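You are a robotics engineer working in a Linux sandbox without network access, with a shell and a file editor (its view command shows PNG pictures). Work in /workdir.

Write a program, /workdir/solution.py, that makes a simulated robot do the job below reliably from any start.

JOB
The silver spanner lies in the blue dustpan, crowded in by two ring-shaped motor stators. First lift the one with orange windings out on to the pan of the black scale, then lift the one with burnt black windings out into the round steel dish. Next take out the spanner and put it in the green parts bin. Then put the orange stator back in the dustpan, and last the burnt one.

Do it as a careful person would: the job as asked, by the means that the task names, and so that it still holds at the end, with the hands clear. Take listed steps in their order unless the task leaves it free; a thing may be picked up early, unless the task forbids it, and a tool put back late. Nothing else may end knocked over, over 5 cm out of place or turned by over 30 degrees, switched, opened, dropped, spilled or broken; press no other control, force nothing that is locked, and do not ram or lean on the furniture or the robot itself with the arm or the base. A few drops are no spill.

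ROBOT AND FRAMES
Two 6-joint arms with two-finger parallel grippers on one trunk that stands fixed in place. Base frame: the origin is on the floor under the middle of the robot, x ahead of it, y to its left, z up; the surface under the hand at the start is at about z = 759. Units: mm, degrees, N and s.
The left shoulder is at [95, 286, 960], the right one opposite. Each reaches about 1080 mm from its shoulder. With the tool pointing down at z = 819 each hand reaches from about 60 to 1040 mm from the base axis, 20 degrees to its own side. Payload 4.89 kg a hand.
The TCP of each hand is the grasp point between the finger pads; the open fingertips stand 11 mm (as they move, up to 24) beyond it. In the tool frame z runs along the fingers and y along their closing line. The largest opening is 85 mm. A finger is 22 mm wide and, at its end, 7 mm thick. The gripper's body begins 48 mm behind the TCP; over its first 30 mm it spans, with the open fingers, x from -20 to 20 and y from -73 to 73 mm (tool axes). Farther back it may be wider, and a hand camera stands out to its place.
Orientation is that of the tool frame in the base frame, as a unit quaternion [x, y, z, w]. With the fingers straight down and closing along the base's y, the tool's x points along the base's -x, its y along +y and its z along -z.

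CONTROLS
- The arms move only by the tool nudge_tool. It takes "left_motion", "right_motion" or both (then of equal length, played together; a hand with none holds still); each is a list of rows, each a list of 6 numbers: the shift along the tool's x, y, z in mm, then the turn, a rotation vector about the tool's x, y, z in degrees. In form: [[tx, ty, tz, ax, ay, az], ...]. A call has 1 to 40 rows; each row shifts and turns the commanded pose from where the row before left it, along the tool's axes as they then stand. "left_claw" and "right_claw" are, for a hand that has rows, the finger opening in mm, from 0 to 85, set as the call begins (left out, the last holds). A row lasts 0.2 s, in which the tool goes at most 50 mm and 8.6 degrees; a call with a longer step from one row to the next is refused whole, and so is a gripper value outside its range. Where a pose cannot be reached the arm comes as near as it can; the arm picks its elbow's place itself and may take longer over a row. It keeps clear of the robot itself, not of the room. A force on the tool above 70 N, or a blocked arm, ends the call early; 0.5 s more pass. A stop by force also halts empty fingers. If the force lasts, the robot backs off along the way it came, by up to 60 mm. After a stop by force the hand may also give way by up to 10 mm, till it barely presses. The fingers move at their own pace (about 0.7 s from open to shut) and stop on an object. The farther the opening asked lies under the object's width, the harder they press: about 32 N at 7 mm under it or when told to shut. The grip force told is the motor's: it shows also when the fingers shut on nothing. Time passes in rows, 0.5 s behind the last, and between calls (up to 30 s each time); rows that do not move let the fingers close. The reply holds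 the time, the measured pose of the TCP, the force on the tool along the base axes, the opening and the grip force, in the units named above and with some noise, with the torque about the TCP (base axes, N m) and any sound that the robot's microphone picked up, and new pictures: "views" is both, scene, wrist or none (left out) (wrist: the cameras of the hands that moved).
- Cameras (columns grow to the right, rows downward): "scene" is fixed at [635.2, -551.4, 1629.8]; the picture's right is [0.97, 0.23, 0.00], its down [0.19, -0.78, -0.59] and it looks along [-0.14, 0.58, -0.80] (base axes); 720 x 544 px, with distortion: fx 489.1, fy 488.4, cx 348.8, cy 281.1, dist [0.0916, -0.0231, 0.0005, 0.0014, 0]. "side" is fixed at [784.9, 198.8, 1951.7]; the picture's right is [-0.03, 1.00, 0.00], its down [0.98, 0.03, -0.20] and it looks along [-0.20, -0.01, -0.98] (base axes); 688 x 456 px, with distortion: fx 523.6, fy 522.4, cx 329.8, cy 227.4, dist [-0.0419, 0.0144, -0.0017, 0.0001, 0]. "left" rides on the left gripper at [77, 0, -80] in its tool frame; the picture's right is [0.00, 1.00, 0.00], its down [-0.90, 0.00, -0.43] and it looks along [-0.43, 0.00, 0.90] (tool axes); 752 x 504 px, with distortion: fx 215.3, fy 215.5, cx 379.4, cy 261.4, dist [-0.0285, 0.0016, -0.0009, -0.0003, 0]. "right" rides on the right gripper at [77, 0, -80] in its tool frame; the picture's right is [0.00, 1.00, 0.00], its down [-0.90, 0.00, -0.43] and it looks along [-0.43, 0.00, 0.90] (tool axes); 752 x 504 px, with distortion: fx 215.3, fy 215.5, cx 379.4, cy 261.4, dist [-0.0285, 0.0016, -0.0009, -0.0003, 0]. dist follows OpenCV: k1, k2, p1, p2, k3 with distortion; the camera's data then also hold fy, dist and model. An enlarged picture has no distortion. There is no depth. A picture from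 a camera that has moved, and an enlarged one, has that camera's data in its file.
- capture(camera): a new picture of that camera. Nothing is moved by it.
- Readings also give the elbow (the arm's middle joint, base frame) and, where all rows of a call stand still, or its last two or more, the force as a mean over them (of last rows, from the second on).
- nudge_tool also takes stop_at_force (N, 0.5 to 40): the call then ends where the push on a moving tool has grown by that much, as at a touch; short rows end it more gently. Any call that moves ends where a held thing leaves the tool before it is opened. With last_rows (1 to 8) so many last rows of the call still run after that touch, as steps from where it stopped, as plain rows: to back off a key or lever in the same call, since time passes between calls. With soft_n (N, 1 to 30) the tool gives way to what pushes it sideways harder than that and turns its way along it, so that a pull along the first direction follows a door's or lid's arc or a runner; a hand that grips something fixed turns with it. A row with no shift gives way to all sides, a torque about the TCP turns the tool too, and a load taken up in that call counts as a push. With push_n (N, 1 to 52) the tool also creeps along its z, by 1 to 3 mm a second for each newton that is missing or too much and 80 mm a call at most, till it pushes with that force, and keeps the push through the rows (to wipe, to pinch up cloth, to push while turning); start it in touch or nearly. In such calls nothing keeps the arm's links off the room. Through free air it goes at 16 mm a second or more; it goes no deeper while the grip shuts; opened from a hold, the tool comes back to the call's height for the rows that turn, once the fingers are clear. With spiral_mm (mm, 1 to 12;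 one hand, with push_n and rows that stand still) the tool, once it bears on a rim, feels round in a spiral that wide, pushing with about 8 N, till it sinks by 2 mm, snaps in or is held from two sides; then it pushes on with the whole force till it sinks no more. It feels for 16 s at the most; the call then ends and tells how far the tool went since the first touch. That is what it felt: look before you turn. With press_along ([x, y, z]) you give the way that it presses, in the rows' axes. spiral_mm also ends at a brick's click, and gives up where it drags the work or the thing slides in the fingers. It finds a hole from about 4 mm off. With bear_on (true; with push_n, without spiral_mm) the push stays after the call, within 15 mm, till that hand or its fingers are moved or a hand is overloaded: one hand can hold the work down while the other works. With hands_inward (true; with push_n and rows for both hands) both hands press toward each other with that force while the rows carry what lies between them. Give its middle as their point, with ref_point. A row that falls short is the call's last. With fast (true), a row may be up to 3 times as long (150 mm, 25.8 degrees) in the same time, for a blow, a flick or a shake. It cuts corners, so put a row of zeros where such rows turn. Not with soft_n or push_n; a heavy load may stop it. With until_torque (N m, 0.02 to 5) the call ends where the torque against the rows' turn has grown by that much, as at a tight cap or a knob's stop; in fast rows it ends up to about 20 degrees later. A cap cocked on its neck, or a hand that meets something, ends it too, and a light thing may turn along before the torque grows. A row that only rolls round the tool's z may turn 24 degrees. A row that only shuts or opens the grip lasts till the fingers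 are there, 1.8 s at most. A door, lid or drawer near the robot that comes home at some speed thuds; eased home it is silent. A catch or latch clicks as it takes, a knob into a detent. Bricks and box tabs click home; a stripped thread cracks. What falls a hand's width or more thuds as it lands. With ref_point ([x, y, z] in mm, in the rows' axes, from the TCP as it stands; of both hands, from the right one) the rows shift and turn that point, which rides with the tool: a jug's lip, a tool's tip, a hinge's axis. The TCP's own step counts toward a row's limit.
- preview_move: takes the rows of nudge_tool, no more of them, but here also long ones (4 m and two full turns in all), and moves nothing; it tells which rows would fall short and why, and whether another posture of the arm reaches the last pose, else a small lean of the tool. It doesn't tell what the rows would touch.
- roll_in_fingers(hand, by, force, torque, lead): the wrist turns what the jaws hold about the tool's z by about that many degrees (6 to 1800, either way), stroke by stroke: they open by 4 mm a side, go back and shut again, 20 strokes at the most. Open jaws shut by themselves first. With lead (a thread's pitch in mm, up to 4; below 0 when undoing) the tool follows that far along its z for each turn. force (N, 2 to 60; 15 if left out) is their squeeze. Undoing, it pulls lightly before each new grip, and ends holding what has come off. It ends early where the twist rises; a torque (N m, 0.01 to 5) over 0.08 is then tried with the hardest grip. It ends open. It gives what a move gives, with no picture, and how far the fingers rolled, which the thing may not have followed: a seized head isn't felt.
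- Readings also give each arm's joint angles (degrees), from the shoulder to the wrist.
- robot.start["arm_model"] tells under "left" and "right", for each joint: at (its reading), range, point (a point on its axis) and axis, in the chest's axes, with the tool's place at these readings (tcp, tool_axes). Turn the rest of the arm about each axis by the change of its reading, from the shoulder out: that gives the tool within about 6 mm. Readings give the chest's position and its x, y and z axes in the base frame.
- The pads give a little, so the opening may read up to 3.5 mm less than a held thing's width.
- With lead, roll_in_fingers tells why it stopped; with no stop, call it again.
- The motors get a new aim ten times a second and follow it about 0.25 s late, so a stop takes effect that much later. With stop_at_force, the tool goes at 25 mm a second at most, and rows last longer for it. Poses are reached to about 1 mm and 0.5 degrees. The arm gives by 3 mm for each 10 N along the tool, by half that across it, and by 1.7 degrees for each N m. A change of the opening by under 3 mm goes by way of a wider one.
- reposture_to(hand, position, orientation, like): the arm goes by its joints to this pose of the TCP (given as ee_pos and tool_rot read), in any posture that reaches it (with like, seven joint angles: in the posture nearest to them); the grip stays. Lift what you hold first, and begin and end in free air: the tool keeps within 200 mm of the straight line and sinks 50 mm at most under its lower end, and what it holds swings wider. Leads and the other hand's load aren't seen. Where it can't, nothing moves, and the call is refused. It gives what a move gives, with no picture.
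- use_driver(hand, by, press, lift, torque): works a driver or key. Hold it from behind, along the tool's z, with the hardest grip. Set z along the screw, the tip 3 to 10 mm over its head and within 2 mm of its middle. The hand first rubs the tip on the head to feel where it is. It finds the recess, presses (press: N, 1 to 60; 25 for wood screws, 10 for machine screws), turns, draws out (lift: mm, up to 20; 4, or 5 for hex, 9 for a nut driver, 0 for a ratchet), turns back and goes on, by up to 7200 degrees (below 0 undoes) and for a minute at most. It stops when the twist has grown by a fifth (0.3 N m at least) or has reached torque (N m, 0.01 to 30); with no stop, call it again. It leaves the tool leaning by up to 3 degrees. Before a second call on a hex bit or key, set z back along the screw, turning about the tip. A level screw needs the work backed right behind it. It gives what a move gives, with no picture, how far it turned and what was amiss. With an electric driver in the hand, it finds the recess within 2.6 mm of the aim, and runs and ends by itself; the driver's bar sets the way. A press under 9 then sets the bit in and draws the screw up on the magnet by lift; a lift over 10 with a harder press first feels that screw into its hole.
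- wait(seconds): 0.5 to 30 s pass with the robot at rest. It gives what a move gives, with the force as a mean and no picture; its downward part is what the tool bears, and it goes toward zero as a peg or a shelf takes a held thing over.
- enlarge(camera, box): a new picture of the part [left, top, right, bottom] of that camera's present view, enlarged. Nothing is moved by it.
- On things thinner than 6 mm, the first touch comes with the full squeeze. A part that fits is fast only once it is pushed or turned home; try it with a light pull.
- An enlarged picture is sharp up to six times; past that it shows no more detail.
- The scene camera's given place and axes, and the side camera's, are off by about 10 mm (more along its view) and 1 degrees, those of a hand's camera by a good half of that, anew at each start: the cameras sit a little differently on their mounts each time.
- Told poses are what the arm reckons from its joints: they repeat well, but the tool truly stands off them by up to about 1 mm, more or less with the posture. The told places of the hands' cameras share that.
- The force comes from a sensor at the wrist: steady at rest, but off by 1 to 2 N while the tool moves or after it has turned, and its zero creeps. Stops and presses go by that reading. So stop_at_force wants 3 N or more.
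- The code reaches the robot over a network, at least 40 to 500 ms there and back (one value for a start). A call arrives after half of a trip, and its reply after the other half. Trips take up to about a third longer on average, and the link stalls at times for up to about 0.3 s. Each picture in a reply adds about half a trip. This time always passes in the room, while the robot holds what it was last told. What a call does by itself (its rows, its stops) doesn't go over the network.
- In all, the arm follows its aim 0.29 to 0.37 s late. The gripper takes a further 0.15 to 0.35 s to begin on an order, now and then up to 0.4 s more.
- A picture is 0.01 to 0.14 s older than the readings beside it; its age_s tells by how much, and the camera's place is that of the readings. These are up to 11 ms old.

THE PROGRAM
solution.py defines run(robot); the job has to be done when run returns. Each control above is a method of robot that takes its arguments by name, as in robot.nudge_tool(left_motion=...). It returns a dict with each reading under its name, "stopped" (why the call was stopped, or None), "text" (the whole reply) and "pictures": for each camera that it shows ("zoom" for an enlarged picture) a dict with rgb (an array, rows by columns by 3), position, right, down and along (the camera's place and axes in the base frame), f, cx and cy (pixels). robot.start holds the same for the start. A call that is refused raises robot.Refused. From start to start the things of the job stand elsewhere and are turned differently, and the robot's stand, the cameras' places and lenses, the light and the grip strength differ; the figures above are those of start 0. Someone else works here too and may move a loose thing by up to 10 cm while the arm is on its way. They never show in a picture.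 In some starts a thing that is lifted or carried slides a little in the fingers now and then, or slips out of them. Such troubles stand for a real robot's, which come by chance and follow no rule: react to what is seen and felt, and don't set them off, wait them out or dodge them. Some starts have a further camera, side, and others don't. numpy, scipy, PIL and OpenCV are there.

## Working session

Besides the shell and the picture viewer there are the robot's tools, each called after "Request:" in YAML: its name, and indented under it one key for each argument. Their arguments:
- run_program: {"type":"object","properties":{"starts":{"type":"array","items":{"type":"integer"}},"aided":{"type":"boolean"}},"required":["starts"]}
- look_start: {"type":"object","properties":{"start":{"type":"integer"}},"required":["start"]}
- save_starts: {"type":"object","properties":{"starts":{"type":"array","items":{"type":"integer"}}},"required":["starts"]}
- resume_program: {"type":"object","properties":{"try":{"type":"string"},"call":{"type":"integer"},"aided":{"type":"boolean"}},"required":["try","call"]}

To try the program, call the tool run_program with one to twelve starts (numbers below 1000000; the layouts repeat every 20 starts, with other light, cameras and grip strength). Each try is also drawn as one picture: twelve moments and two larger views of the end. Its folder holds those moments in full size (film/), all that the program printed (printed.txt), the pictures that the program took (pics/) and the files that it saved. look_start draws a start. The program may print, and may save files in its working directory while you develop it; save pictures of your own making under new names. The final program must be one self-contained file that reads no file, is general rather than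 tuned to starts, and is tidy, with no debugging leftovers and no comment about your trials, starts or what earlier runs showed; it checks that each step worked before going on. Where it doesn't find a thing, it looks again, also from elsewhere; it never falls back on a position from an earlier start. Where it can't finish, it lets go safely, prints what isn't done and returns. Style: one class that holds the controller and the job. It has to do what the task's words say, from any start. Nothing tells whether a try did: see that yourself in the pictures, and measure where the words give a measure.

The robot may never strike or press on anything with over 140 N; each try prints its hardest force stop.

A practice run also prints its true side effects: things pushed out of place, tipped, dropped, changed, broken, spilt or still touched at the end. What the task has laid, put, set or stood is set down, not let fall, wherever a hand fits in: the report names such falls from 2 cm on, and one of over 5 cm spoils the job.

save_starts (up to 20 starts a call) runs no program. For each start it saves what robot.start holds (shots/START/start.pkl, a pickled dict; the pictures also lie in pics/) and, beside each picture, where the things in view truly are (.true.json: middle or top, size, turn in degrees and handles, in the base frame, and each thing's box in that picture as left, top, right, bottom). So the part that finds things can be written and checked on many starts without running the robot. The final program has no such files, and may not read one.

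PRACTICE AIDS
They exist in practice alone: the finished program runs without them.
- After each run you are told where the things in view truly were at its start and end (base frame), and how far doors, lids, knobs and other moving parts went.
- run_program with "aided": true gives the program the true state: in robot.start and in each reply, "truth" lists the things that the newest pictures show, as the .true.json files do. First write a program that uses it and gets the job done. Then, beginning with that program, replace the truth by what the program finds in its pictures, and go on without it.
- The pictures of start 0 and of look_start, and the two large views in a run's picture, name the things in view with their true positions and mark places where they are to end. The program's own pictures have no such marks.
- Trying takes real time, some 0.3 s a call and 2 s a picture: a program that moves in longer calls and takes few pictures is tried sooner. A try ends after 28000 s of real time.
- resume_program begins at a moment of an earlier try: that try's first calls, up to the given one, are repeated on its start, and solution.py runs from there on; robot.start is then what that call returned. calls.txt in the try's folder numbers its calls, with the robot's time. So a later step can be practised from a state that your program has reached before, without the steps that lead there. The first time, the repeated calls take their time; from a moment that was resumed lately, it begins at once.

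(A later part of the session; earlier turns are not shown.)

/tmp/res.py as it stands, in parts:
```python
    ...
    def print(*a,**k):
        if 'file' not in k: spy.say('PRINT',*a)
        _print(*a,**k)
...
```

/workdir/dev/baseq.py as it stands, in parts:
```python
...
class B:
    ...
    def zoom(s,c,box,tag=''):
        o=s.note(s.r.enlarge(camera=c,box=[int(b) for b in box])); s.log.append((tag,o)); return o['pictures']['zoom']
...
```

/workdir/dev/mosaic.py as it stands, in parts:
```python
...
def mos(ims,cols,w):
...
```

Request:
run_program:
  starts: [1000,1001,1002,1003,1004,1005,1006,1007,1008,1009]

```text
start 1000: the program ran to its end; ended at 344 s after 168 calls; force stops 0; side effects: none; picture: runs/022_start1000/film.png
truly, at the start (base frame, mm): rewound stator middle [702.0, 34.0, 786.0], turned -90.0 degrees; scrap scale pan top [640.0, -266.0, 777.0], turned -90.0 degrees; burnt stator middle [602.0, 34.0, 786.0], turned -90.0 degrees; dish top [652.0, 294.0, 773.0], turned -90.0 degrees; spanner middle [652.0, 24.0, 768.0], turned -90.0 degrees; box for tested parts middle [658.0, 620.0, 821.0], turned -135.0 degrees; dustpan top [652.0, 34.0, 764.0], turned -90.0 degrees; steel parts dish middle [652.0, 294.0, 780.0], turned -90.0 degrees
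truly, at the end (base frame, mm): rewound stator middle [703.0, 34.0, 786.0], turned -90.0 degrees; scrap scale pan top [640.0, -266.0, 777.0], turned -90.0 degrees; burnt stator middle [604.0, 33.0, 786.0], turned -90.0 degrees; dish top [652.0, 294.0, 773.0], turned -90.0 degrees; spanner middle [660.0, 621.0, 767.0], turned -45.0 degrees; box for tested parts middle [658.0, 620.0, 821.0], turned -135.0 degrees; dustpan top [652.0, 34.0, 764.0], turned -90.0 degrees; scrap scale tare button middle [536.0, -321.0, 778.0], slid to -0.0 (shut 0.0, open 2.0)
truly, parts that move: scrap scale tare button slides from 0 (shut) to 2 (open) mm: -0 at the start, -0 to -0 on the way, -0 at the end; left front guard clip turns from 0 (shut) to 90 (open) degrees: 90 at the start, 90 to 90 on the way, 90 at the end; meter switch turns from 0 (shut) to 90 (open) degrees: 0 at the start, 0 to 0 on the way, 0 at the end; press ram slides from 0 (shut) to 44 (open) mm: -0 at the start, -0 to -0 on the way, -0 at the end
Done: the orange stator to the scale.
Done: the burnt stator to the dish.
Done: the spanner to the bin.
Done: the orange stator to the dustpan.
Done: the burnt stator to the dustpan.

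start 1001: the program ran to its end; ended at 305 s after 168 calls; force stops 0; side effects: none; picture: runs/022_start1001/film.png
truly, at the start (base frame, mm): rewound stator middle [702.0, -46.0, 786.0], turned -90.0 degrees; scrap scale pan top [640.0, -346.0, 777.0], turned -90.0 degrees; burnt stator middle [602.0, -46.0, 786.0], turned -90.0 degrees; dish top [652.0, 214.0, 773.0], turned -90.0 degrees; spanner middle [652.0, -56.0, 768.0], turned -90.0 degrees; box for tested parts middle [612.0, 573.0, 821.0], turned -170.0 degrees; dustpan top [652.0, -46.0, 764.0], turned -90.0 degrees; scrap scale tare button middle [536.0, -401.0, 778.0], slid to -0.0 (shut 0.0, open 2.0); scrap scale middle [622.0, -346.0, 768.0], turned -90.0 degrees; dustpan middle [652.0, -9.0, 791.0], turned -90.0 degrees
truly, at the end (base frame, mm): rewound stator middle [703.0, -45.0, 786.0], turned -90.0 degrees; scrap scale pan top [640.0, -346.0, 777.0], turned -90.0 degrees; burnt stator middle [602.0, -45.0, 786.0], turned -91.0 degrees; dish top [652.0, 214.0, 773.0], turned -90.0 degrees; spanner middle [614.0, 573.0, 767.0], turned -79.0 degrees; box for tested parts middle [612.0, 573.0, 821.0], turned -170.0 degrees; dustpan top [652.0, -46.0, 764.0], turned -90.0 degrees; scrap scale tare button middle [536.0, -401.0, 778.0], slid to -0.0 (shut 0.0, open 2.0); scrap scale middle [622.0, -346.0, 768.0], turned -90.0 degrees
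truly, parts that move: scrap scale tare button slides from 0 (shut) to 2 (open) mm: -0 at the start, -0 to -0 on the way, -0 at the end; left front guard clip turns from 0 (shut) to 90 (open) degrees: 90 at the start, 90 to 90 on the way, 90 at the end; meter switch turns from 0 (shut) to 90 (open) degrees: 0 at the start, 0 to 0 on the way, 0 at the end
Done: the orange stator to the scale.
Done: the burnt stator to the dish.
Done: the spanner to the bin.
Done: the orange stator to the dustpan.
Done: the burnt stator to the dustpan.

start 1002: the program ran to its end; ended at 308 s after 174 calls; force stops 0; side effects: none; picture: runs/022_start1002/film.png
truly, at the start (base frame, mm): rewound stator middle [702.0, -117.0, 786.0], turned -90.0 degrees; scrap scale pan top [640.0, -417.0, 777.0], turned -90.0 degrees; burnt stator middle [602.0, -117.0, 786.0], turned -90.0 degrees; dish top [597.0, 228.0, 773.0], turned 167.0 degrees; spanner middle [652.0, -127.0, 768.0], turned -90.0 degrees; box for tested parts middle [769.0, 472.0, 823.0], turned 58.0 degrees; dustpan top [652.0, -117.0, 764.0], turned -90.0 degrees; steel parts dish middle [597.0, 228.0, 780.0], turned 167.0 degrees
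truly, at the end (base frame, mm): rewound stator middle [703.0, -116.0, 786.0], turned -90.0 degrees; scrap scale pan top [640.0, -417.0, 777.0], turned -90.0 degrees; burnt stator middle [603.0, -116.0, 786.0], turned -90.0 degrees; dish top [597.0, 228.0, 773.0], turned 167.0 degrees; spanner middle [769.0, 475.0, 768.0], turned -31.0 degrees; box for tested parts middle [769.0, 472.0, 823.0], turned 58.0 degrees; dustpan top [652.0, -117.0, 764.0], turned -90.0 degrees; scrap scale tare button middle [536.0, -472.0, 778.0], slid to -0.0 (shut 0.0, open 2.0); scrap scale middle [622.0, -417.0, 768.0], turned -90.0 degrees
truly, parts that move: scrap scale tare button slides from 0 (shut) to 2 (open) mm: -0 at the start, -0 to -0 on the way, -0 at the end; meter switch turns from 0 (shut) to 90 (open) degrees: 0 at the start, 0 to 0 on the way, 0 at the end; left front guard clip turns from 0 (shut) to 90 (open) degrees: 90 at the start, 90 to 90 on the way, 90 at the end; press ram slides from 0 (shut) to 44 (open) mm: -0 at the start, -0 to -0 on the way, -0 at the end; press lever turns from 0 (shut) to 115 (open) degrees: -0 at the start, -0 to -0 on the way, -0 at the end
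Done: the orange stator to the scale.
Done: the burnt stator to the dish.
Done: the spanner to the bin.
Done: the orange stator to the dustpan.
Done: the burnt stator to the dustpan.

start 1003: the program ran to its end; ended at 334 s after 170 calls; force stops 0; side effects: none; picture: runs/022_start1003/film.png
truly, at the start (base frame, mm): rewound stator middle [802.0, -17.0, 786.0], turned -90.0 degrees; scrap scale pan top [740.0, -317.0, 777.0], turned -90.0 degrees; burnt stator middle [702.0, -17.0, 786.0], turned -90.0 degrees; dish top [752.0, 243.0, 773.0], turned -90.0 degrees; spanner middle [752.0, -27.0, 768.0], turned -90.0 degrees; box for tested parts middle [836.0, 484.0, 821.0], turned -59.0 degrees; dustpan top [752.0, -17.0, 764.0], turned -90.0 degrees; scrap scale tare button middle [636.0, -372.0, 778.0], slid to -0.0 (shut 0.0, open 2.0); scrap scale middle [722.0, -317.0, 768.0], turned -90.0 degrees; dustpan middle [752.0, 20.0, 791.0], turned -90.0 degrees
truly, at the end (base frame, mm): rewound stator middle [803.0, -17.0, 786.0], turned -90.0 degrees; scrap scale pan top [740.0, -317.0, 777.0], turned -90.0 degrees; burnt stator middle [703.0, -17.0, 786.0], turned -91.0 degrees; dish top [752.0, 243.0, 773.0], turned -90.0 degrees; spanner middle [837.0, 483.0, 767.0], turned -149.0 degrees; box for tested parts middle [836.0, 484.0, 821.0], turned -59.0 degrees; dustpan top [752.0, -17.0, 764.0], turned -90.0 degrees; scrap scale tare button middle [636.0, -372.0, 778.0], slid to -0.0 (shut 0.0, open 2.0)
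truly, parts that move: scrap scale tare button slides from 0 (shut) to 2 (open) mm: -0 at the start, -0 to -0 on the way, -0 at the end; left front guard clip turns from 0 (shut) to 90 (open) degrees: 90 at the start, 90 to 90 on the way, 90 at the end; meter switch turns from 0 (shut) to 90 (open) degrees: 0 at the start, 0 to 0 on the way, 0 at the end; press ram slides from 0 (shut) to 44 (open) mm: -0 at the start, -0 to -0 on the way, -0 at the end
Done: the orange stator to the scale.
Done: the burnt stator to the dish.
Done: the spanner to the bin.
Done: the orange stator to the dustpan.
Done: the burnt stator to the dustpan.

start 1004: the program ran to its end; ended at 345 s after 170 calls; force stops 0; side effects: none; picture: runs/022_start1004/film.png
truly, at the start (base frame, mm): rewound stator middle [738.0, -80.0, 786.0], turned -90.0 degrees; scrap scale pan top [676.0, -380.0, 777.0], turned -90.0 degrees; burnt stator middle [638.0, -80.0, 786.0], turned -90.0 degrees; dish top [688.0, 180.0, 773.0], turned -90.0 degrees; spanner middle [688.0, -90.0, 769.0], turned -90.0 degrees; box for tested parts middle [729.0, 459.0, 821.0], turned 116.0 degrees; dustpan top [688.0, -80.0, 765.0], turned -90.0 degrees; steel parts dish middle [688.0, 180.0, 780.0], turned -90.0 degrees
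truly, at the end (base frame, mm): rewound stator middle [739.0, -80.0, 786.0], turned -90.0 degrees; scrap scale pan top [676.0, -380.0, 777.0], turned -90.0 degrees; burnt stator middle [639.0, -79.0, 786.0], turned 179.0 degrees; dish top [688.0, 180.0, 773.0], turned -90.0 degrees; spanner middle [729.0, 459.0, 767.0], turned -153.0 degrees; box for tested parts middle [729.0, 459.0, 821.0], turned 116.0 degrees; dustpan top [688.0, -80.0, 765.0], turned -90.0 degrees; scrap scale tare button middle [572.0, -435.0, 778.0], slid to -0.0 (shut 0.0, open 2.0); scrap scale middle [658.0, -380.0, 768.0], turned -90.0 degrees
truly, parts that move: scrap scale tare button slides from 0 (shut) to 2 (open) mm: -0 at the start, -0 to -0 on the way, -0 at the end; left front guard clip turns from 0 (shut) to 90 (open) degrees: 90 at the start, 90 to 90 on the way, 90 at the end; meter switch turns from 0 (shut) to 90 (open) degrees: 0 at the start, 0 to 0 on the way, 0 at the end; press ram slides from 0 (shut) to 44 (open) mm: -0 at the start, -0 to -0 on the way, -0 at the end
Done: the orange stator to the scale.
Done: the burnt stator to the dish.
Done: the spanner to the bin.
Done: the orange stator to the dustpan.
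Done: the burnt stator to the dustpan.

start 1005: the program ran to its end; ended at 395 s after 170 calls; force stops 0; side effects: none; picture: runs/022_start1005/film.png
truly, at the start (base frame, mm): rewound stator middle [702.0, 142.0, 786.0], turned -90.0 degrees; scrap scale pan top [640.0, -158.0, 777.0], turned -90.0 degrees; burnt stator middle [602.0, 142.0, 786.0], turned -90.0 degrees; dish top [652.0, 402.0, 773.0], turned -90.0 degrees; spanner middle [652.0, 132.0, 768.0], turned -90.0 degrees; box for tested parts middle [685.0, 732.0, 821.0], turned 11.0 degrees; dustpan top [652.0, 142.0, 764.0], turned -90.0 degrees; scrap scale tare button middle [536.0, -213.0, 778.0], slid to -0.0 (shut 0.0, open 2.0); scrap scale middle [622.0, -158.0, 768.0], turned -90.0 degrees; steel parts dish middle [652.0, 402.0, 780.0], turned -90.0 degrees
truly, at the end (base frame, mm): rewound stator middle [703.0, 144.0, 786.0], turned -90.0 degrees; scrap scale pan top [640.0, -158.0, 777.0], turned -90.0 degrees; burnt stator middle [602.0, 143.0, 786.0], turned -91.0 degrees; dish top [652.0, 402.0, 773.0], turned -90.0 degrees; spanner middle [685.0, 733.0, 767.0], turned -78.0 degrees; box for tested parts middle [685.0, 732.0, 821.0], turned 11.0 degrees; dustpan top [652.0, 142.0, 764.0], turned -90.0 degrees; steel parts dish middle [652.0, 402.0, 780.0], turned -90.0 degrees
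truly, parts that move: scrap scale tare button slides from 0 (shut) to 2 (open) mm: -0 at the start, -0 to -0 on the way, -0 at the end; left front guard clip turns from 0 (shut) to 90 (open) degrees: 90 at the start, 90 to 90 on the way, 90 at the end
Done: the orange stator to the scale.
Done: the burnt stator to the dish.
Done: the spanner to the bin.
Done: the orange stator to the dustpan.
Done: the burnt stator to the dustpan.

start 1006: the program ran to its end; ended at 321 s after 170 calls; force stops 0; side effects: none; picture: runs/022_start1006/film.png
truly, at the start (base frame, mm): rewound stator middle [702.0, 126.0, 786.0], turned -90.0 degrees; scrap scale pan top [640.0, -174.0, 777.0], turned -90.0 degrees; burnt stator middle [602.0, 126.0, 786.0], turned -90.0 degrees; dish top [703.0, 451.0, 773.0], turned 77.0 degrees; spanner middle [652.0, 116.0, 768.0], turned -90.0 degrees; box for tested parts middle [595.0, 711.0, 821.0], turned -116.0 degrees; dustpan top [652.0, 126.0, 764.0], turned -90.0 degrees; dustpan middle [652.0, 164.0, 791.0], turned -90.0 degrees; scrap scale tare button middle [536.0, -229.0, 778.0], slid to -0.0 (shut 0.0, open 2.0); scrap scale middle [622.0, -174.0, 768.0], turned -90.0 degrees
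truly, at the end (base frame, mm): rewound stator middle [703.0, 127.0, 786.0], turned -90.0 degrees; scrap scale pan top [640.0, -174.0, 777.0], turned -90.0 degrees; burnt stator middle [603.0, 127.0, 786.0], turned -90.0 degrees; dish top [703.0, 451.0, 773.0], turned 77.0 degrees; spanner middle [597.0, 713.0, 767.0], turned -26.0 degrees; box for tested parts middle [595.0, 711.0, 821.0], turned -116.0 degrees; dustpan top [652.0, 126.0, 764.0], turned -90.0 degrees; steel parts dish middle [703.0, 451.0, 780.0], turned 77.0 degrees
truly, parts that move: scrap scale tare button slides from 0 (shut) to 2 (open) mm: -0 at the start, -0 to -0 on the way, -0 at the end; left front guard clip turns from 0 (shut) to 90 (open) degrees: 90 at the start, 90 to 90 on the way, 90 at the end; press ram slides from 0 (shut) to 44 (open) mm: -0 at the start, -0 to -0 on the way, -0 at the end
Done: the orange stator to the scale.
Done: the burnt stator to the dish.
Done: the spanner to the bin.
Done: the orange stator to the dustpan.
Done: the burnt stator to the dustpan.

start 1007: the program ran to its end; ended at 309 s after 170 calls; force stops 0; side effects: none; picture: runs/022_start1007/film.png
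truly, at the start (base frame, mm): rewound stator middle [802.0, 104.0, 786.0], turned -90.0 degrees; scrap scale pan top [740.0, -196.0, 777.0], turned -90.0 degrees; burnt stator middle [702.0, 104.0, 786.0], turned -90.0 degrees; dish top [774.0, 420.0, 773.0], turned -177.0 degrees; spanner middle [752.0, 94.0, 768.0], turned -90.0 degrees; box for tested parts middle [721.0, 666.0, 821.0], turned -66.0 degrees; dustpan top [752.0, 104.0, 764.0], turned -90.0 degrees; scrap scale tare button middle [636.0, -251.0, 778.0], slid to -0.0 (shut 0.0, open 2.0); scrap scale middle [722.0, -196.0, 768.0], turned -90.0 degrees; steel parts dish middle [774.0, 420.0, 780.0], turned -177.0 degrees
truly, at the end (base frame, mm): rewound stator middle [802.0, 106.0, 786.0], turned -90.0 degrees; scrap scale pan top [740.0, -196.0, 777.0], turned -90.0 degrees; burnt stator middle [703.0, 106.0, 786.0], turned -90.0 degrees; dish top [774.0, 420.0, 773.0], turned -177.0 degrees; spanner middle [722.0, 666.0, 767.0], turned -156.0 degrees; box for tested parts middle [721.0, 666.0, 821.0], turned -66.0 degrees; dustpan top [752.0, 104.0, 764.0], turned -90.0 degrees
truly, parts that move: scrap scale tare button slides from 0 (shut) to 2 (open) mm: -0 at the start, -0 to -0 on the way, -0 at the end; left front guard clip turns from 0 (shut) to 90 (open) degrees: 90 at the start, 90 to 90 on the way, 90 at the end; meter switch turns from 0 (shut) to 90 (open) degrees: 0 at the start, 0 to 0 on the way, 0 at the end; press ram slides from 0 (shut) to 44 (open) mm: -0 at the start, -0 to -0 on the way, -0 at the end
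Done: the orange stator to the scale.
Done: the burnt stator to the dish.
Done: the spanner to the bin.
Done: the orange stator to the dustpan.
Done: the burnt stator to the dustpan.

start 1008: the program ran to its end; ended at 315 s after 170 calls; force stops 0; side effects: none; picture: runs/022_start1008/film.png
truly, at the start (base frame, mm): rewound stator middle [752.0, 111.0, 786.0], turned -90.0 degrees; scrap scale pan top [690.0, -189.0, 777.0], turned -90.0 degrees; burnt stator middle [652.0, 111.0, 786.0], turned -90.0 degrees; dish top [702.0, 371.0, 773.0], turned -90.0 degrees; spanner middle [702.0, 101.0, 768.0], turned -90.0 degrees; box for tested parts middle [747.0, 643.0, 821.0], turned 128.0 degrees; dustpan top [702.0, 111.0, 764.0], turned -90.0 degrees; scrap scale tare button middle [586.0, -244.0, 778.0], slid to -0.0 (shut 0.0, open 2.0); scrap scale middle [672.0, -189.0, 768.0], turned -90.0 degrees; dustpan middle [702.0, 149.0, 791.0], turned -90.0 degrees
truly, at the end (base frame, mm): rewound stator middle [753.0, 111.0, 786.0], turned -90.0 degrees; scrap scale pan top [690.0, -189.0, 777.0], turned -90.0 degrees; burnt stator middle [653.0, 111.0, 786.0], turned -90.0 degrees; dish top [702.0, 371.0, 773.0], turned -90.0 degrees; spanner middle [747.0, 641.0, 767.0], turned -141.0 degrees; box for tested parts middle [747.0, 643.0, 821.0], turned 128.0 degrees; dustpan top [702.0, 111.0, 764.0], turned -90.0 degrees
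truly, parts that move: scrap scale tare button slides from 0 (shut) to 2 (open) mm: -0 at the start, -0 to -0 on the way, -0 at the end; left front guard clip turns from 0 (shut) to 90 (open) degrees: 90 at the start, 90 to 90 on the way, 90 at the end; press ram slides from 0 (shut) to 44 (open) mm: -0 at the start, -0 to -0 on the way, -0 at the end
Done: the orange stator to the scale.
Done: the burnt stator to the dish.
Done: the spanner to the bin.
Done: the orange stator to the dustpan.
Done: the burnt stator to the dustpan.

start 1009: the program ran to its end; ended at 426 s after 190 calls; force stops 0; side effects: none; picture: runs/022_start1009/film.png
truly, at the start (base frame, mm): rewound stator middle [802.0, 65.0, 786.0], turned -90.0 degrees; scrap scale pan top [740.0, -235.0, 777.0], turned -90.0 degrees; burnt stator middle [702.0, 65.0, 786.0], turned -90.0 degrees; dish top [752.0, 325.0, 773.0], turned -90.0 degrees; spanner middle [752.0, 55.0, 768.0], turned -90.0 degrees; box for tested parts middle [803.0, 606.0, 821.0], turned -144.0 degrees; dustpan top [752.0, 65.0, 764.0], turned -90.0 degrees
truly, at the end (base frame, mm): rewound stator middle [803.0, 66.0, 786.0], turned -90.0 degrees; scrap scale pan top [740.0, -235.0, 777.0], turned -90.0 degrees; burnt stator middle [702.0, 65.0, 786.0], turned -90.0 degrees; dish top [752.0, 325.0, 773.0], turned -90.0 degrees; spanner middle [807.0, 601.0, 767.0], turned -53.0 degrees; box for tested parts middle [803.0, 606.0, 821.0], turned -144.0 degrees; dustpan top [752.0, 64.0, 764.0], turned -90.0 degrees
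truly, parts that move: left front guard clip turns from 0 (shut) to 90 (open) degrees: 90 at the start, 90 to 90 on the way, 90 at the end; scrap scale tare button slides from 0 (shut) to 2 (open) mm: -0 at the start, -0 to -0 on the way, -0 at the end; meter switch turns from 0 (shut) to 90 (open) degrees: 0 at the start, 0 to 0 on the way, 0 at the end; press ram slides from 0 (shut) to 44 (open) mm: -0 at the start, -0 to -0 on the way, -0 at the end
Done: the orange stator to the scale.
Done: the burnt stator to the dish.
Done: the spanner to the bin.
Done: the orange stator to the dustpan.
Done: the burnt stator to the dustpan.
```

View /workdir/runs/022_start1009/film.png

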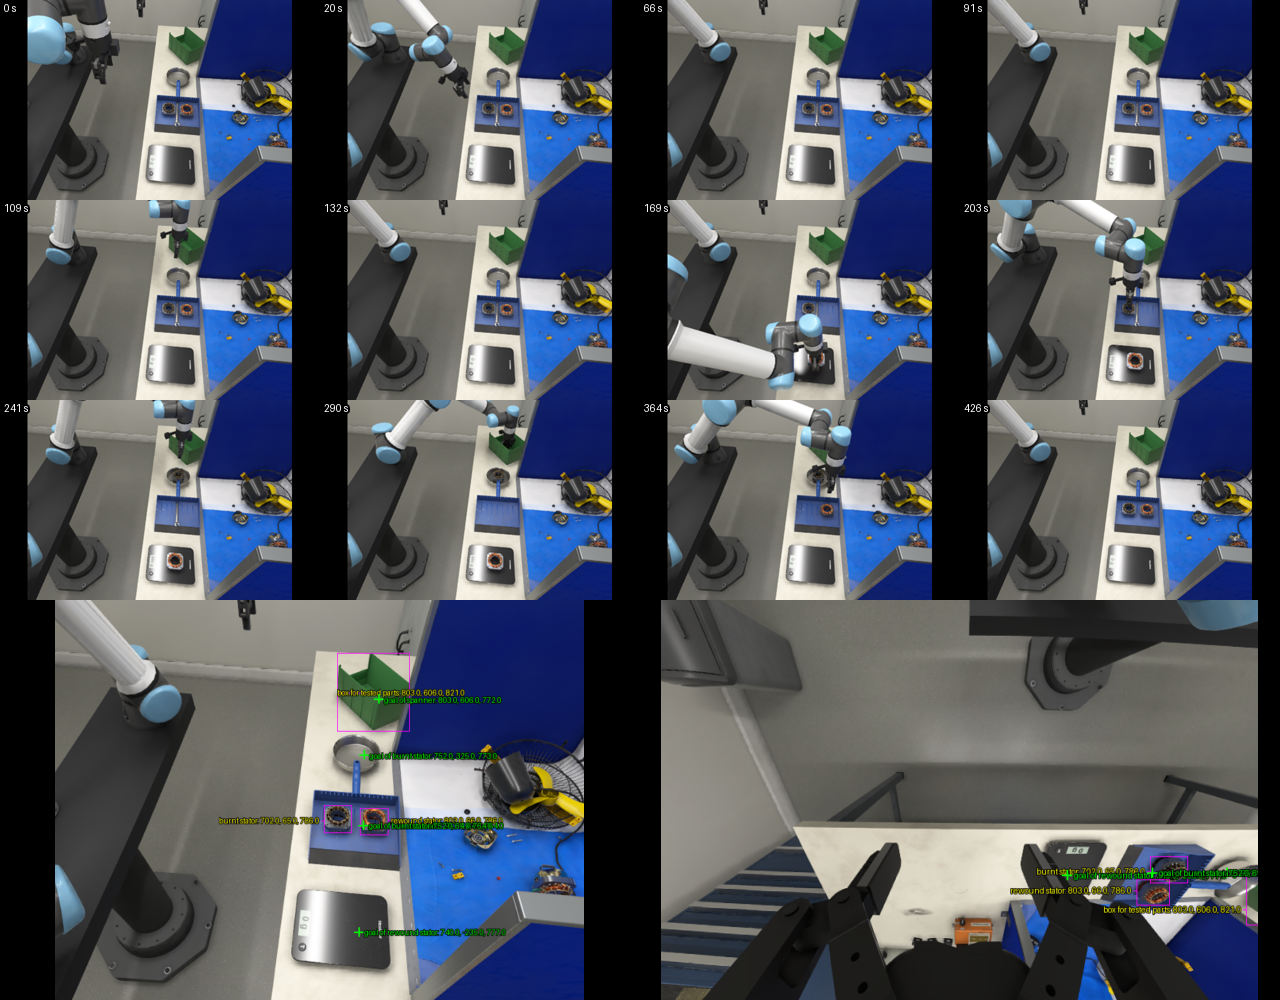

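```bash
cd /workdir; ls runs/022_start1009/film; cat runs/022_start1009/printed.txt; ls runs/022_start1009; ls runs/022_start1000/pics | grep png | tr '\n' ' '; cat dev/mosaic.py
```

```text
00_0s.png
01_20s.png
02_66s.png
03_91s.png
04_109s.png
05_132s.png
06_169s.png
07_203s.png
08_241s.png
09_290s.png
10_364s.png
11_426s.png
Done: the orange stator to the scale.
Done: the burnt stator to the dish.
Done: the spanner to the bin.
Done: the orange stator to the dustpan.
Done: the burnt stator to the dustpan.
calls.txt
film
film.png
pics
printed.txt
solution.py
000_left.png 000_right.png 000_scene.png 000_side.png 004_left.png 007_left.png 009_left.png 012_left.png 014_left.png 018_right.png 021_right.png 023_right.png 026_right.png 028_right.png 031_right.png 033_right.png 036_right.png 037_zoom.png 039_right.png 040_zoom.png 044_right.png 045_zoom.png 052_right.png 060_right.png 061_zoom.png 063_right.png 064_zoom.png 068_left.png 070_left.png 073_left.png 074_zoom.png 076_left.png 077_zoom.png 081_left.png 082_zoom.png 089_left.png 096_left.png 097_zoom.png 100_left.png 101_zoom.png 103_left.png 105_left.png 108_left.png 109_zoom.png 111_left.png 112_zoom.png 116_left.png 117_zoom.png 124_left.png 132_left.png 133_zoom.png 135_left.png 136_zoom.png 138_left.png 140_left.png 144_right.png 145_zoom.png 148_right.png 149_zoom.png 152_right.png 153_zoom.png 159_right.png 166_right.png 167_zoom.png 169_right.png 170_zoom.png 174_left.png 175_zoom.png 177_left.png 178_zoom.png 181_left.png 182_zoom.png 188_left.png 195_left.png 196_zoom.png 198_left.png 199_zoom.png import pickle,sys,cv2,numpy as np
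def mos(ims,cols,w):
    out=[]
    for im in ims:
        h=int(w*0.72)
        s=min(w/im.shape[1],h/im.shape[0])
        r=cv2.resize(im,None,fx=s,fy=s,interpolation=cv2.INTER_AREA)
        c=np.zeros((h,w,3),np.uint8); c[:r.shape[0],:r.shape[1]]=r[:h,:w]; out.append(c)
    while len(out)%cols: out.append(np.zeros_like(out[0]))
    return np.vstack([np.hstack(out[i:i+cols]) for i in range(0,len(out),cols)])
if __name__=='__main__':
  for cam in ['scene','side','right','left']:
    ims=[]
    for s in range(20):
        d=pickle.load(open(f'shots/{s}/start.pkl','rb'))
        im=d['pictures'][cam]['rgb'][...,::-1].copy()
        cv2.putText(im,str(s),(10,50),0,1.6,(0,0,255),3)
        ims.append(im)
    cv2.imwrite(f'view/m_{cam}.png',mos(ims,4,480))
```

Request:
run_program:
  starts: [1010,1011,1012,1013,1014,1015,1016,1017,1018,1019]

```text
start 1010: the program ran to its end; ended at 332 s after 170 calls; force stops 0; side effects: none; picture: runs/023_start1010/film.png
truly, at the start (base frame, mm): rewound stator middle [752.0, 44.0, 786.0], turned -90.0 degrees; scrap scale pan top [690.0, -256.0, 777.0], turned -90.0 degrees; burnt stator middle [652.0, 44.0, 786.0], turned -90.0 degrees; dish top [702.0, 304.0, 773.0], turned -90.0 degrees; spanner middle [702.0, 34.0, 768.0], turned -90.0 degrees; box for tested parts middle [720.0, 605.0, 821.0], turned 68.0 degrees; dustpan top [702.0, 44.0, 764.0], turned -90.0 degrees; steel parts dish middle [702.0, 304.0, 780.0], turned -90.0 degrees; scrap scale tare button middle [586.0, -311.0, 778.0], slid to -0.0 (shut 0.0, open 2.0)
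truly, at the end (base frame, mm): rewound stator middle [752.0, 45.0, 786.0], turned -90.0 degrees; scrap scale pan top [690.0, -256.0, 777.0], turned -90.0 degrees; burnt stator middle [653.0, 46.0, 786.0], turned -91.0 degrees; dish top [702.0, 304.0, 773.0], turned -90.0 degrees; spanner middle [721.0, 608.0, 767.0], turned -21.0 degrees; box for tested parts middle [720.0, 605.0, 821.0], turned 68.0 degrees; dustpan top [702.0, 44.0, 764.0], turned -90.0 degrees; scrap scale tare button middle [586.0, -311.0, 778.0], slid to -0.0 (shut 0.0, open 2.0)
truly, parts that move: scrap scale tare button slides from 0 (shut) to 2 (open) mm: -0 at the start, -0 to -0 on the way, -0 at the end; meter switch turns from 0 (shut) to 90 (open) degrees: 0 at the start, 0 to 0 on the way, 0 at the end; left front guard clip turns from 0 (shut) to 90 (open) degrees: 90 at the start, 90 to 90 on the way, 90 at the end; press ram slides from 0 (shut) to 44 (open) mm: -0 at the start, -0 to -0 on the way, -0 at the end
Done: the orange stator to the scale.
Done: the burnt stator to the dish.
Done: the spanner to the bin.
Done: the orange stator to the dustpan.
Done: the burnt stator to the dustpan.

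start 1011: the program ran to its end; ended at 394 s after 173 calls; force stops 0; side effects: none; picture: runs/023_start1011/film.png
truly, at the start (base frame, mm): rewound stator middle [752.0, -121.0, 786.0], turned -90.0 degrees; scrap scale pan top [690.0, -421.0, 777.0], turned -90.0 degrees; burnt stator middle [652.0, -121.0, 786.0], turned -90.0 degrees; dish top [702.0, 139.0, 773.0], turned -90.0 degrees; spanner middle [702.0, -131.0, 768.0], turned -90.0 degrees; box for tested parts middle [702.0, 458.0, 821.0], turned 169.0 degrees; dustpan top [702.0, -121.0, 764.0], turned -90.0 degrees; steel parts dish middle [702.0, 139.0, 780.0], turned -90.0 degrees
truly, at the end (base frame, mm): rewound stator middle [752.0, -119.0, 786.0], turned -90.0 degrees; scrap scale pan top [690.0, -421.0, 777.0], turned -90.0 degrees; burnt stator middle [651.0, -119.0, 786.0], turned -90.0 degrees; dish top [702.0, 139.0, 773.0], turned -90.0 degrees; spanner middle [702.0, 456.0, 767.0], turned -100.0 degrees; box for tested parts middle [702.0, 458.0, 821.0], turned 169.0 degrees; dustpan top [702.0, -121.0, 764.0], turned -90.0 degrees; scrap scale tare button middle [586.0, -476.0, 778.0], slid to -0.0 (shut 0.0, open 2.0); scrap scale middle [672.0, -421.0, 768.0], turned -90.0 degrees
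truly, parts that move: scrap scale tare button slides from 0 (shut) to 2 (open) mm: -0 at the start, -0 to -0 on the way, -0 at the end; meter switch turns from 0 (shut) to 90 (open) degrees: 0 at the start, 0 to 0 on the way, 0 at the end; left front guard clip turns from 0 (shut) to 90 (open) degrees: 90 at the start, 90 to 90 on the way, 90 at the end; press ram slides from 0 (shut) to 44 (open) mm: -0 at the start, -0 to -0 on the way, -0 at the end
Done: the orange stator to the scale.
Done: the burnt stator to the dish.
Done: the spanner to the bin.
Done: the orange stator to the dustpan.
Done: the burnt stator to the dustpan.

start 1012: the program ran to its end; ended at 425 s after 209 calls; force stops 0; side effects: none; picture: runs/023_start1012/film.png
truly, at the start (base frame, mm): rewound stator middle [702.0, -137.0, 786.0], turned -90.0 degrees; scrap scale pan top [640.0, -437.0, 777.0], turned -90.0 degrees; burnt stator middle [602.0, -137.0, 786.0], turned -90.0 degrees; dish top [652.0, 123.0, 773.0], turned -90.0 degrees; spanner middle [652.0, -147.0, 768.0], turned -90.0 degrees; box for tested parts middle [603.0, 382.0, 821.0], turned -124.0 degrees; dustpan top [652.0, -137.0, 764.0], turned -90.0 degrees; scrap scale middle [622.0, -437.0, 768.0], turned -90.0 degrees; scrap scale tare button middle [536.0, -492.0, 778.0], slid to -0.0 (shut 0.0, open 2.0); dustpan middle [652.0, -100.0, 791.0], turned -90.0 degrees; steel parts dish middle [652.0, 123.0, 780.0], turned -90.0 degrees
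truly, at the end (base frame, mm): rewound stator middle [704.0, -136.0, 786.0], turned -90.0 degrees; scrap scale pan top [640.0, -437.0, 777.0], turned -90.0 degrees; burnt stator middle [604.0, -137.0, 786.0], turned -91.0 degrees; dish top [652.0, 123.0, 773.0], turned -90.0 degrees; spanner middle [605.0, 382.0, 767.0], turned -33.0 degrees; box for tested parts middle [603.0, 382.0, 821.0], turned -124.0 degrees; dustpan top [652.0, -138.0, 764.0], turned -90.0 degrees; scrap scale tare button middle [536.0, -492.0, 778.0], slid to -0.0 (shut 0.0, open 2.0); scrap scale middle [622.0, -437.0, 768.0], turned -90.0 degrees
truly, parts that move: scrap scale tare button slides from 0 (shut) to 2 (open) mm: -0 at the start, -0 to -0 on the way, -0 at the end; meter switch turns from 0 (shut) to 90 (open) degrees: 0 at the start, 0 to 0 on the way, 0 at the end; left front guard clip turns from 0 (shut) to 90 (open) degrees: 90 at the start, 90 to 90 on the way, 90 at the end
Done: the orange stator to the scale.
Done: the burnt stator to the dish.
The spanner is not in the fingers.
The spanner is not in the fingers.
Done: the spanner to the bin.
Done: the orange stator to the dustpan.
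Done: the burnt stator to the dustpan.

start 1013: the program ran to its end; ended at 344 s after 170 calls; force stops 0; side effects: none; picture: runs/023_start1013/film.png
truly, at the start (base frame, mm): rewound stator middle [702.0, 41.0, 786.0], turned -90.0 degrees; scrap scale pan top [640.0, -259.0, 777.0], turned -90.0 degrees; burnt stator middle [602.0, 41.0, 786.0], turned -90.0 degrees; dish top [652.0, 301.0, 773.0], turned -90.0 degrees; spanner middle [652.0, 31.0, 768.0], turned -90.0 degrees; box for tested parts middle [651.0, 625.0, 821.0], turned -70.0 degrees; dustpan top [652.0, 41.0, 764.0], turned -90.0 degrees; steel parts dish middle [652.0, 301.0, 780.0], turned -90.0 degrees; scrap scale tare button middle [536.0, -314.0, 778.0], slid to -0.0 (shut 0.0, open 2.0); scrap scale middle [622.0, -259.0, 768.0], turned -90.0 degrees
truly, at the end (base frame, mm): rewound stator middle [703.0, 41.0, 786.0], turned -90.0 degrees; scrap scale pan top [640.0, -259.0, 777.0], turned -90.0 degrees; burnt stator middle [603.0, 41.0, 786.0], turned 90.0 degrees; dish top [652.0, 301.0, 773.0], turned -90.0 degrees; spanner middle [652.0, 624.0, 767.0], turned -159.0 degrees; box for tested parts middle [651.0, 625.0, 821.0], turned -70.0 degrees; dustpan top [652.0, 41.0, 764.0], turned -90.0 degrees; scrap scale tare button middle [536.0, -314.0, 778.0], slid to -0.0 (shut 0.0, open 2.0)
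truly, parts that move: scrap scale tare button slides from 0 (shut) to 2 (open) mm: -0 at the start, -0 to -0 on the way, -0 at the end; left front guard clip turns from 0 (shut) to 90 (open) degrees: 90 at the start, 90 to 90 on the way, 90 at the end; meter switch turns from 0 (shut) to 90 (open) degrees: 0 at the start, 0 to 0 on the way, 0 at the end
Done: the orange stator to the scale.
Done: the burnt stator to the dish.
Done: the spanner to the bin.
Done: the orange stator to the dustpan.
Done: the burnt stator to the dustpan.

start 1014: the program ran to its end; ended at 329 s after 170 calls; force stops 0; side effects: none; picture: runs/023_start1014/film.png
truly, at the start (base frame, mm): rewound stator middle [672.0, -130.0, 786.0], turned -90.0 degrees; scrap scale pan top [610.0, -430.0, 777.0], turned -90.0 degrees; burnt stator middle [572.0, -130.0, 786.0], turned -90.0 degrees; dish top [622.0, 130.0, 773.0], turned -90.0 degrees; spanner middle [622.0, -140.0, 768.0], turned -90.0 degrees; box for tested parts middle [588.0, 388.0, 821.0], turned -127.0 degrees; dustpan top [622.0, -130.0, 764.0], turned -90.0 degrees; steel parts dish middle [622.0, 130.0, 780.0], turned -90.0 degrees
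truly, at the end (base frame, mm): rewound stator middle [673.0, -128.0, 786.0], turned -90.0 degrees; scrap scale pan top [610.0, -430.0, 777.0], turned -90.0 degrees; burnt stator middle [574.0, -129.0, 786.0], turned -90.0 degrees; dish top [622.0, 130.0, 773.0], turned -90.0 degrees; spanner middle [590.0, 391.0, 767.0], turned -37.0 degrees; box for tested parts middle [588.0, 388.0, 821.0], turned -127.0 degrees; dustpan top [622.0, -130.0, 764.0], turned -90.0 degrees; scrap scale tare button middle [506.0, -485.0, 778.0], slid to -0.0 (shut 0.0, open 2.0); scrap scale middle [592.0, -430.0, 768.0], turned -90.0 degrees
truly, parts that move: scrap scale tare button slides from 0 (shut) to 2 (open) mm: -0 at the start, -0 to -0 on the way, -0 at the end; meter switch turns from 0 (shut) to 90 (open) degrees: 0 at the start, 0 to 0 on the way, 0 at the end; left front guard clip turns from 0 (shut) to 90 (open) degrees: 90 at the start, 90 to 90 on the way, 90 at the end
Done: the orange stator to the scale.
Done: the burnt stator to the dish.
Done: the spanner to the bin.
Done: the orange stator to the dustpan.
Done: the burnt stator to the dustpan.

start 1015: the program ran to its end; ended at 592 s after 250 calls; force stops 0; side effects: none; picture: runs/023_start1015/film.png
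truly, at the start (base frame, mm): rewound stator middle [752.0, 83.0, 786.0], turned -90.0 degrees; scrap scale pan top [690.0, -217.0, 777.0], turned -90.0 degrees; burnt stator middle [652.0, 83.0, 786.0], turned -90.0 degrees; dish top [702.0, 343.0, 773.0], turned -90.0 degrees; spanner middle [702.0, 73.0, 768.0], turned -90.0 degrees; box for tested parts middle [665.0, 623.0, 821.0], turned -18.0 degrees; dustpan top [702.0, 83.0, 764.0], turned -90.0 degrees; steel parts dish middle [702.0, 343.0, 780.0], turned -90.0 degrees
truly, at the end (base frame, mm): rewound stator middle [753.0, 85.0, 786.0], turned -90.0 degrees; scrap scale pan top [690.0, -217.0, 777.0], turned -90.0 degrees; burnt stator middle [651.0, 84.0, 786.0], turned -91.0 degrees; dish top [702.0, 343.0, 773.0], turned -90.0 degrees; spanner middle [662.0, 621.0, 767.0], turned -110.0 degrees; box for tested parts middle [665.0, 623.0, 821.0], turned -18.0 degrees; dustpan top [702.0, 83.0, 764.0], turned -90.0 degrees
truly, parts that move: left front guard clip turns from 0 (shut) to 90 (open) degrees: 90 at the start, 90 to 90 on the way, 90 at the end; scrap scale tare button slides from 0 (shut) to 2 (open) mm: -0 at the start, -0 to -0 on the way, -0 at the end
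Done: the orange stator to the scale.
Done: the burnt stator to the dish.
The spanner is not in the fingers.
No hand fits round the spanner as it lies and takes it to the bin.
No hand fits round the spanner as it lies and takes it to the dustpan.
Done: the spanner to the bin.
Done: the orange stator to the dustpan.
Done: the burnt stator to the dustpan.

start 1016: the program ran to its end; ended at 368 s after 193 calls; force stops 0; side effects: none; picture: runs/023_start1016/film.png
truly, at the start (base frame, mm): rewound stator middle [802.0, 64.0, 786.0], turned -90.0 degrees; scrap scale pan top [740.0, -236.0, 777.0], turned -90.0 degrees; burnt stator middle [702.0, 64.0, 786.0], turned -90.0 degrees; dish top [752.0, 324.0, 773.0], turned -90.0 degrees; spanner middle [752.0, 54.0, 768.0], turned -90.0 degrees; box for tested parts middle [684.0, 555.0, 821.0], turned -152.0 degrees; dustpan top [752.0, 64.0, 764.0], turned -90.0 degrees; steel parts dish middle [752.0, 324.0, 780.0], turned -90.0 degrees; scrap scale tare button middle [636.0, -291.0, 778.0], slid to -0.0 (shut 0.0, open 2.0); scrap scale middle [722.0, -236.0, 768.0], turned -90.0 degrees
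truly, at the end (base frame, mm): rewound stator middle [802.0, 67.0, 786.0], turned -89.0 degrees; scrap scale pan top [740.0, -236.0, 777.0], turned -90.0 degrees; burnt stator middle [703.0, 64.0, 786.0], turned -91.0 degrees; dish top [752.0, 324.0, 773.0], turned -90.0 degrees; spanner middle [687.0, 556.0, 767.0], turned -62.0 degrees; box for tested parts middle [684.0, 555.0, 821.0], turned -152.0 degrees; dustpan top [752.0, 64.0, 764.0], turned -90.0 degrees
truly, parts that move: scrap scale tare button slides from 0 (shut) to 2 (open) mm: -0 at the start, -0 to -0 on the way, -0 at the end; left front guard clip turns from 0 (shut) to 90 (open) degrees: 90 at the start, 90 to 90 on the way, 90 at the end; meter switch turns from 0 (shut) to 90 (open) degrees: 0 at the start, 0 to 0 on the way, 0 at the end; press ram slides from 0 (shut) to 44 (open) mm: -0 at the start, -0 to -0 on the way, -0 at the end
Done: the orange stator to the scale.
Done: the burnt stator to the dish.
The spanner is not in the fingers.
Done: the spanner to the bin.
Done: the orange stator to the dustpan.
Done: the burnt stator to the dustpan.

start 1017: the program ran to its end; ended at 313 s after 174 calls; force stops 0; side effects: none; picture: runs/023_start1017/film.png
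truly, at the start (base frame, mm): rewound stator middle [752.0, 51.0, 786.0], turned -90.0 degrees; scrap scale pan top [690.0, -249.0, 777.0], turned -90.0 degrees; burnt stator middle [652.0, 51.0, 786.0], turned -90.0 degrees; dish top [702.0, 311.0, 773.0], turned -90.0 degrees; spanner middle [702.0, 41.0, 768.0], turned -90.0 degrees; box for tested parts middle [698.0, 555.0, 821.0], turned 111.0 degrees; dustpan top [702.0, 51.0, 764.0], turned -90.0 degrees; scrap scale tare button middle [586.0, -304.0, 778.0], slid to -0.0 (shut 0.0, open 2.0); scrap scale middle [672.0, -249.0, 768.0], turned -90.0 degrees; dustpan middle [702.0, 89.0, 791.0], turned -90.0 degrees
truly, at the end (base frame, mm): rewound stator middle [753.0, 52.0, 786.0], turned -90.0 degrees; scrap scale pan top [690.0, -249.0, 777.0], turned -90.0 degrees; burnt stator middle [653.0, 50.0, 786.0], turned -90.0 degrees; dish top [702.0, 311.0, 773.0], turned -90.0 degrees; spanner middle [751.0, 519.0, 767.0], turned -158.0 degrees; box for tested parts middle [751.0, 521.0, 821.0], turned 111.0 degrees; dustpan top [702.0, 51.0, 764.0], turned -90.0 degrees; scrap scale tare button middle [586.0, -304.0, 778.0], slid to -0.0 (shut 0.0, open 2.0)
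truly, parts that move: scrap scale tare button slides from 0 (shut) to 2 (open) mm: -0 at the start, -0 to -0 on the way, -0 at the end; left front guard clip turns from 0 (shut) to 90 (open) degrees: 90 at the start, 90 to 90 on the way, 90 at the end; press ram slides from 0 (shut) to 44 (open) mm: -0 at the start, -0 to -0 on the way, -0 at the end; press lever turns from 0 (shut) to 115 (open) degrees: -0 at the start, -0 to -0 on the way, -0 at the end
Done: the orange stator to the scale.
Done: the burnt stator to the dish.
Done: the spanner to the bin.
Done: the orange stator to the dustpan.
Done: the burnt stator to the dustpan.

start 1018: the program ran to its end; ended at 382 s after 172 calls; force stops 0; side effects: none; picture: runs/023_start1018/film.png
truly, at the start (base frame, mm): rewound stator middle [802.0, 9.0, 786.0], turned -90.0 degrees; scrap scale pan top [740.0, -291.0, 777.0], turned -90.0 degrees; burnt stator middle [702.0, 9.0, 786.0], turned -90.0 degrees; dish top [764.0, 345.0, 773.0], turned -79.0 degrees; spanner middle [752.0, -1.0, 768.0], turned -90.0 degrees; box for tested parts middle [803.0, 583.0, 821.0], turned 131.0 degrees; dustpan top [752.0, 9.0, 764.0], turned -90.0 degrees; scrap scale tare button middle [636.0, -346.0, 778.0], slid to -0.0 (shut 0.0, open 2.0); scrap scale middle [722.0, -291.0, 768.0], turned -90.0 degrees
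truly, at the end (base frame, mm): rewound stator middle [802.0, 8.0, 786.0], turned -90.0 degrees; scrap scale pan top [740.0, -291.0, 777.0], turned -90.0 degrees; burnt stator middle [703.0, 10.0, 786.0], turned -91.0 degrees; dish top [764.0, 345.0, 773.0], turned -79.0 degrees; spanner middle [805.0, 583.0, 767.0], turned -138.0 degrees; box for tested parts middle [803.0, 583.0, 821.0], turned 131.0 degrees; dustpan top [752.0, 9.0, 764.0], turned -90.0 degrees; scrap scale tare button middle [636.0, -346.0, 778.0], slid to -0.0 (shut 0.0, open 2.0)
truly, parts that move: scrap scale tare button slides from 0 (shut) to 2 (open) mm: -0 at the start, -0 to -0 on the way, -0 at the end; left front guard clip turns from 0 (shut) to 90 (open) degrees: 90 at the start, 90 to 90 on the way, 90 at the end; meter switch turns from 0 (shut) to 90 (open) degrees: 0 at the start, 0 to 0 on the way, 0 at the end; press ram slides from 0 (shut) to 44 (open) mm: -0 at the start, -0 to -0 on the way, -0 at the end
Done: the orange stator to the scale.
Done: the burnt stator to the dish.
Done: the spanner to the bin.
Done: the orange stator to the dustpan.
Done: the burnt stator to the dustpan.

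start 1019: the program ran to its end; ended at 345 s after 170 calls; force stops 0; side effects: none; picture: runs/023_start1019/film.png
truly, at the start (base frame, mm): rewound stator middle [752.0, 83.0, 786.0], turned -90.0 degrees; scrap scale pan top [690.0, -217.0, 777.0], turned -90.0 degrees; burnt stator middle [652.0, 83.0, 786.0], turned -90.0 degrees; dish top [702.0, 343.0, 773.0], turned -90.0 degrees; spanner middle [702.0, 73.0, 768.0], turned -90.0 degrees; box for tested parts middle [725.0, 516.0, 821.0], turned -90.0 degrees; dustpan top [702.0, 83.0, 764.0], turned -90.0 degrees; steel parts dish middle [702.0, 343.0, 780.0], turned -90.0 degrees
truly, at the end (base frame, mm): rewound stator middle [754.0, 85.0, 786.0], turned -90.0 degrees; scrap scale pan top [690.0, -217.0, 777.0], turned -90.0 degrees; burnt stator middle [653.0, 83.0, 786.0], turned -91.0 degrees; dish top [702.0, 343.0, 773.0], turned -90.0 degrees; spanner middle [725.0, 516.0, 767.0], turned -180.0 degrees; box for tested parts middle [725.0, 516.0, 821.0], turned -90.0 degrees; dustpan top [702.0, 83.0, 764.0], turned -90.0 degrees
truly, parts that move: left front guard clip turns from 0 (shut) to 90 (open) degrees: 90 at the start, 90 to 90 on the way, 90 at the end; scrap scale tare button slides from 0 (shut) to 2 (open) mm: -0 at the start, -0 to -0 on the way, -0 at the end; meter switch turns from 0 (shut) to 90 (open) degrees: 0 at the start, 0 to 0 on the way, 0 at the end
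Done: the orange stator to the scale.
Done: the burnt stator to the dish.
Done: the spanner to the bin.
Done: the orange stator to the dustpan.
Done: the burnt stator to the dustpan.
```

```bash
cd /workdir; cat > /tmp/t43.py <<'E'
import glob,json,sys,cv2,numpy as np
sys.path.insert(0,'dev')
from mosaic import mos
ims=[]
for d in sorted(glob.glob('runs/02[23]_start10*')):
    s=d[-4:]
    fs=sorted(glob.glob(d+'/film/*.png'))
    # the film's moments in the middle of the job
    row=[cv2.imread(f) for f in fs]
    im=row[7].copy(); cv2.putText(im,s+' '+fs[7].split('_')[-1][:-4],(10,40),0,1.3,(0,0,255),3); ims.append(im)
cv2.imwrite('view/a.png',mos(ims,5,380))
for s in (1012,1015,1016):
    fs=sorted(glob.glob(f'runs/023_start{s}/pics/*zoom.png'))
    print(s,[f.split('/')[-1][:3] for f in fs])
E
python /tmp/t43.py
```

```text
1012 ['037', '040', '045', '061', '064', '074', '078', '083', '098', '101', '110', '114', '120', '135', '138', '143', '155', '159', '163', '178', '181', '190', '193', '198', '211', '214', '219', '222', '228', '241', '244']
1015 ['038', '042', '049', '065', '068', '078', '081', '086', '101', '104', '112', '115', '120', '133', '136', '140', '143', '147', '150', '154', '157', '161', '164', '168', '171', '174', '178', '182', '185', '188', '191', '204', '207', '211', '225', '229', '237', '240', '244', '259', '262', '265', '268', '272', '285', '288']
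1016 ['038', '042', '049', '064', '068', '078', '081', '086', '101', '104', '112', '115', '120', '131', '135', '139', '142', '147', '162', '165', '174', '177', '182', '197', '200', '203', '206', '210', '224', '227']
```

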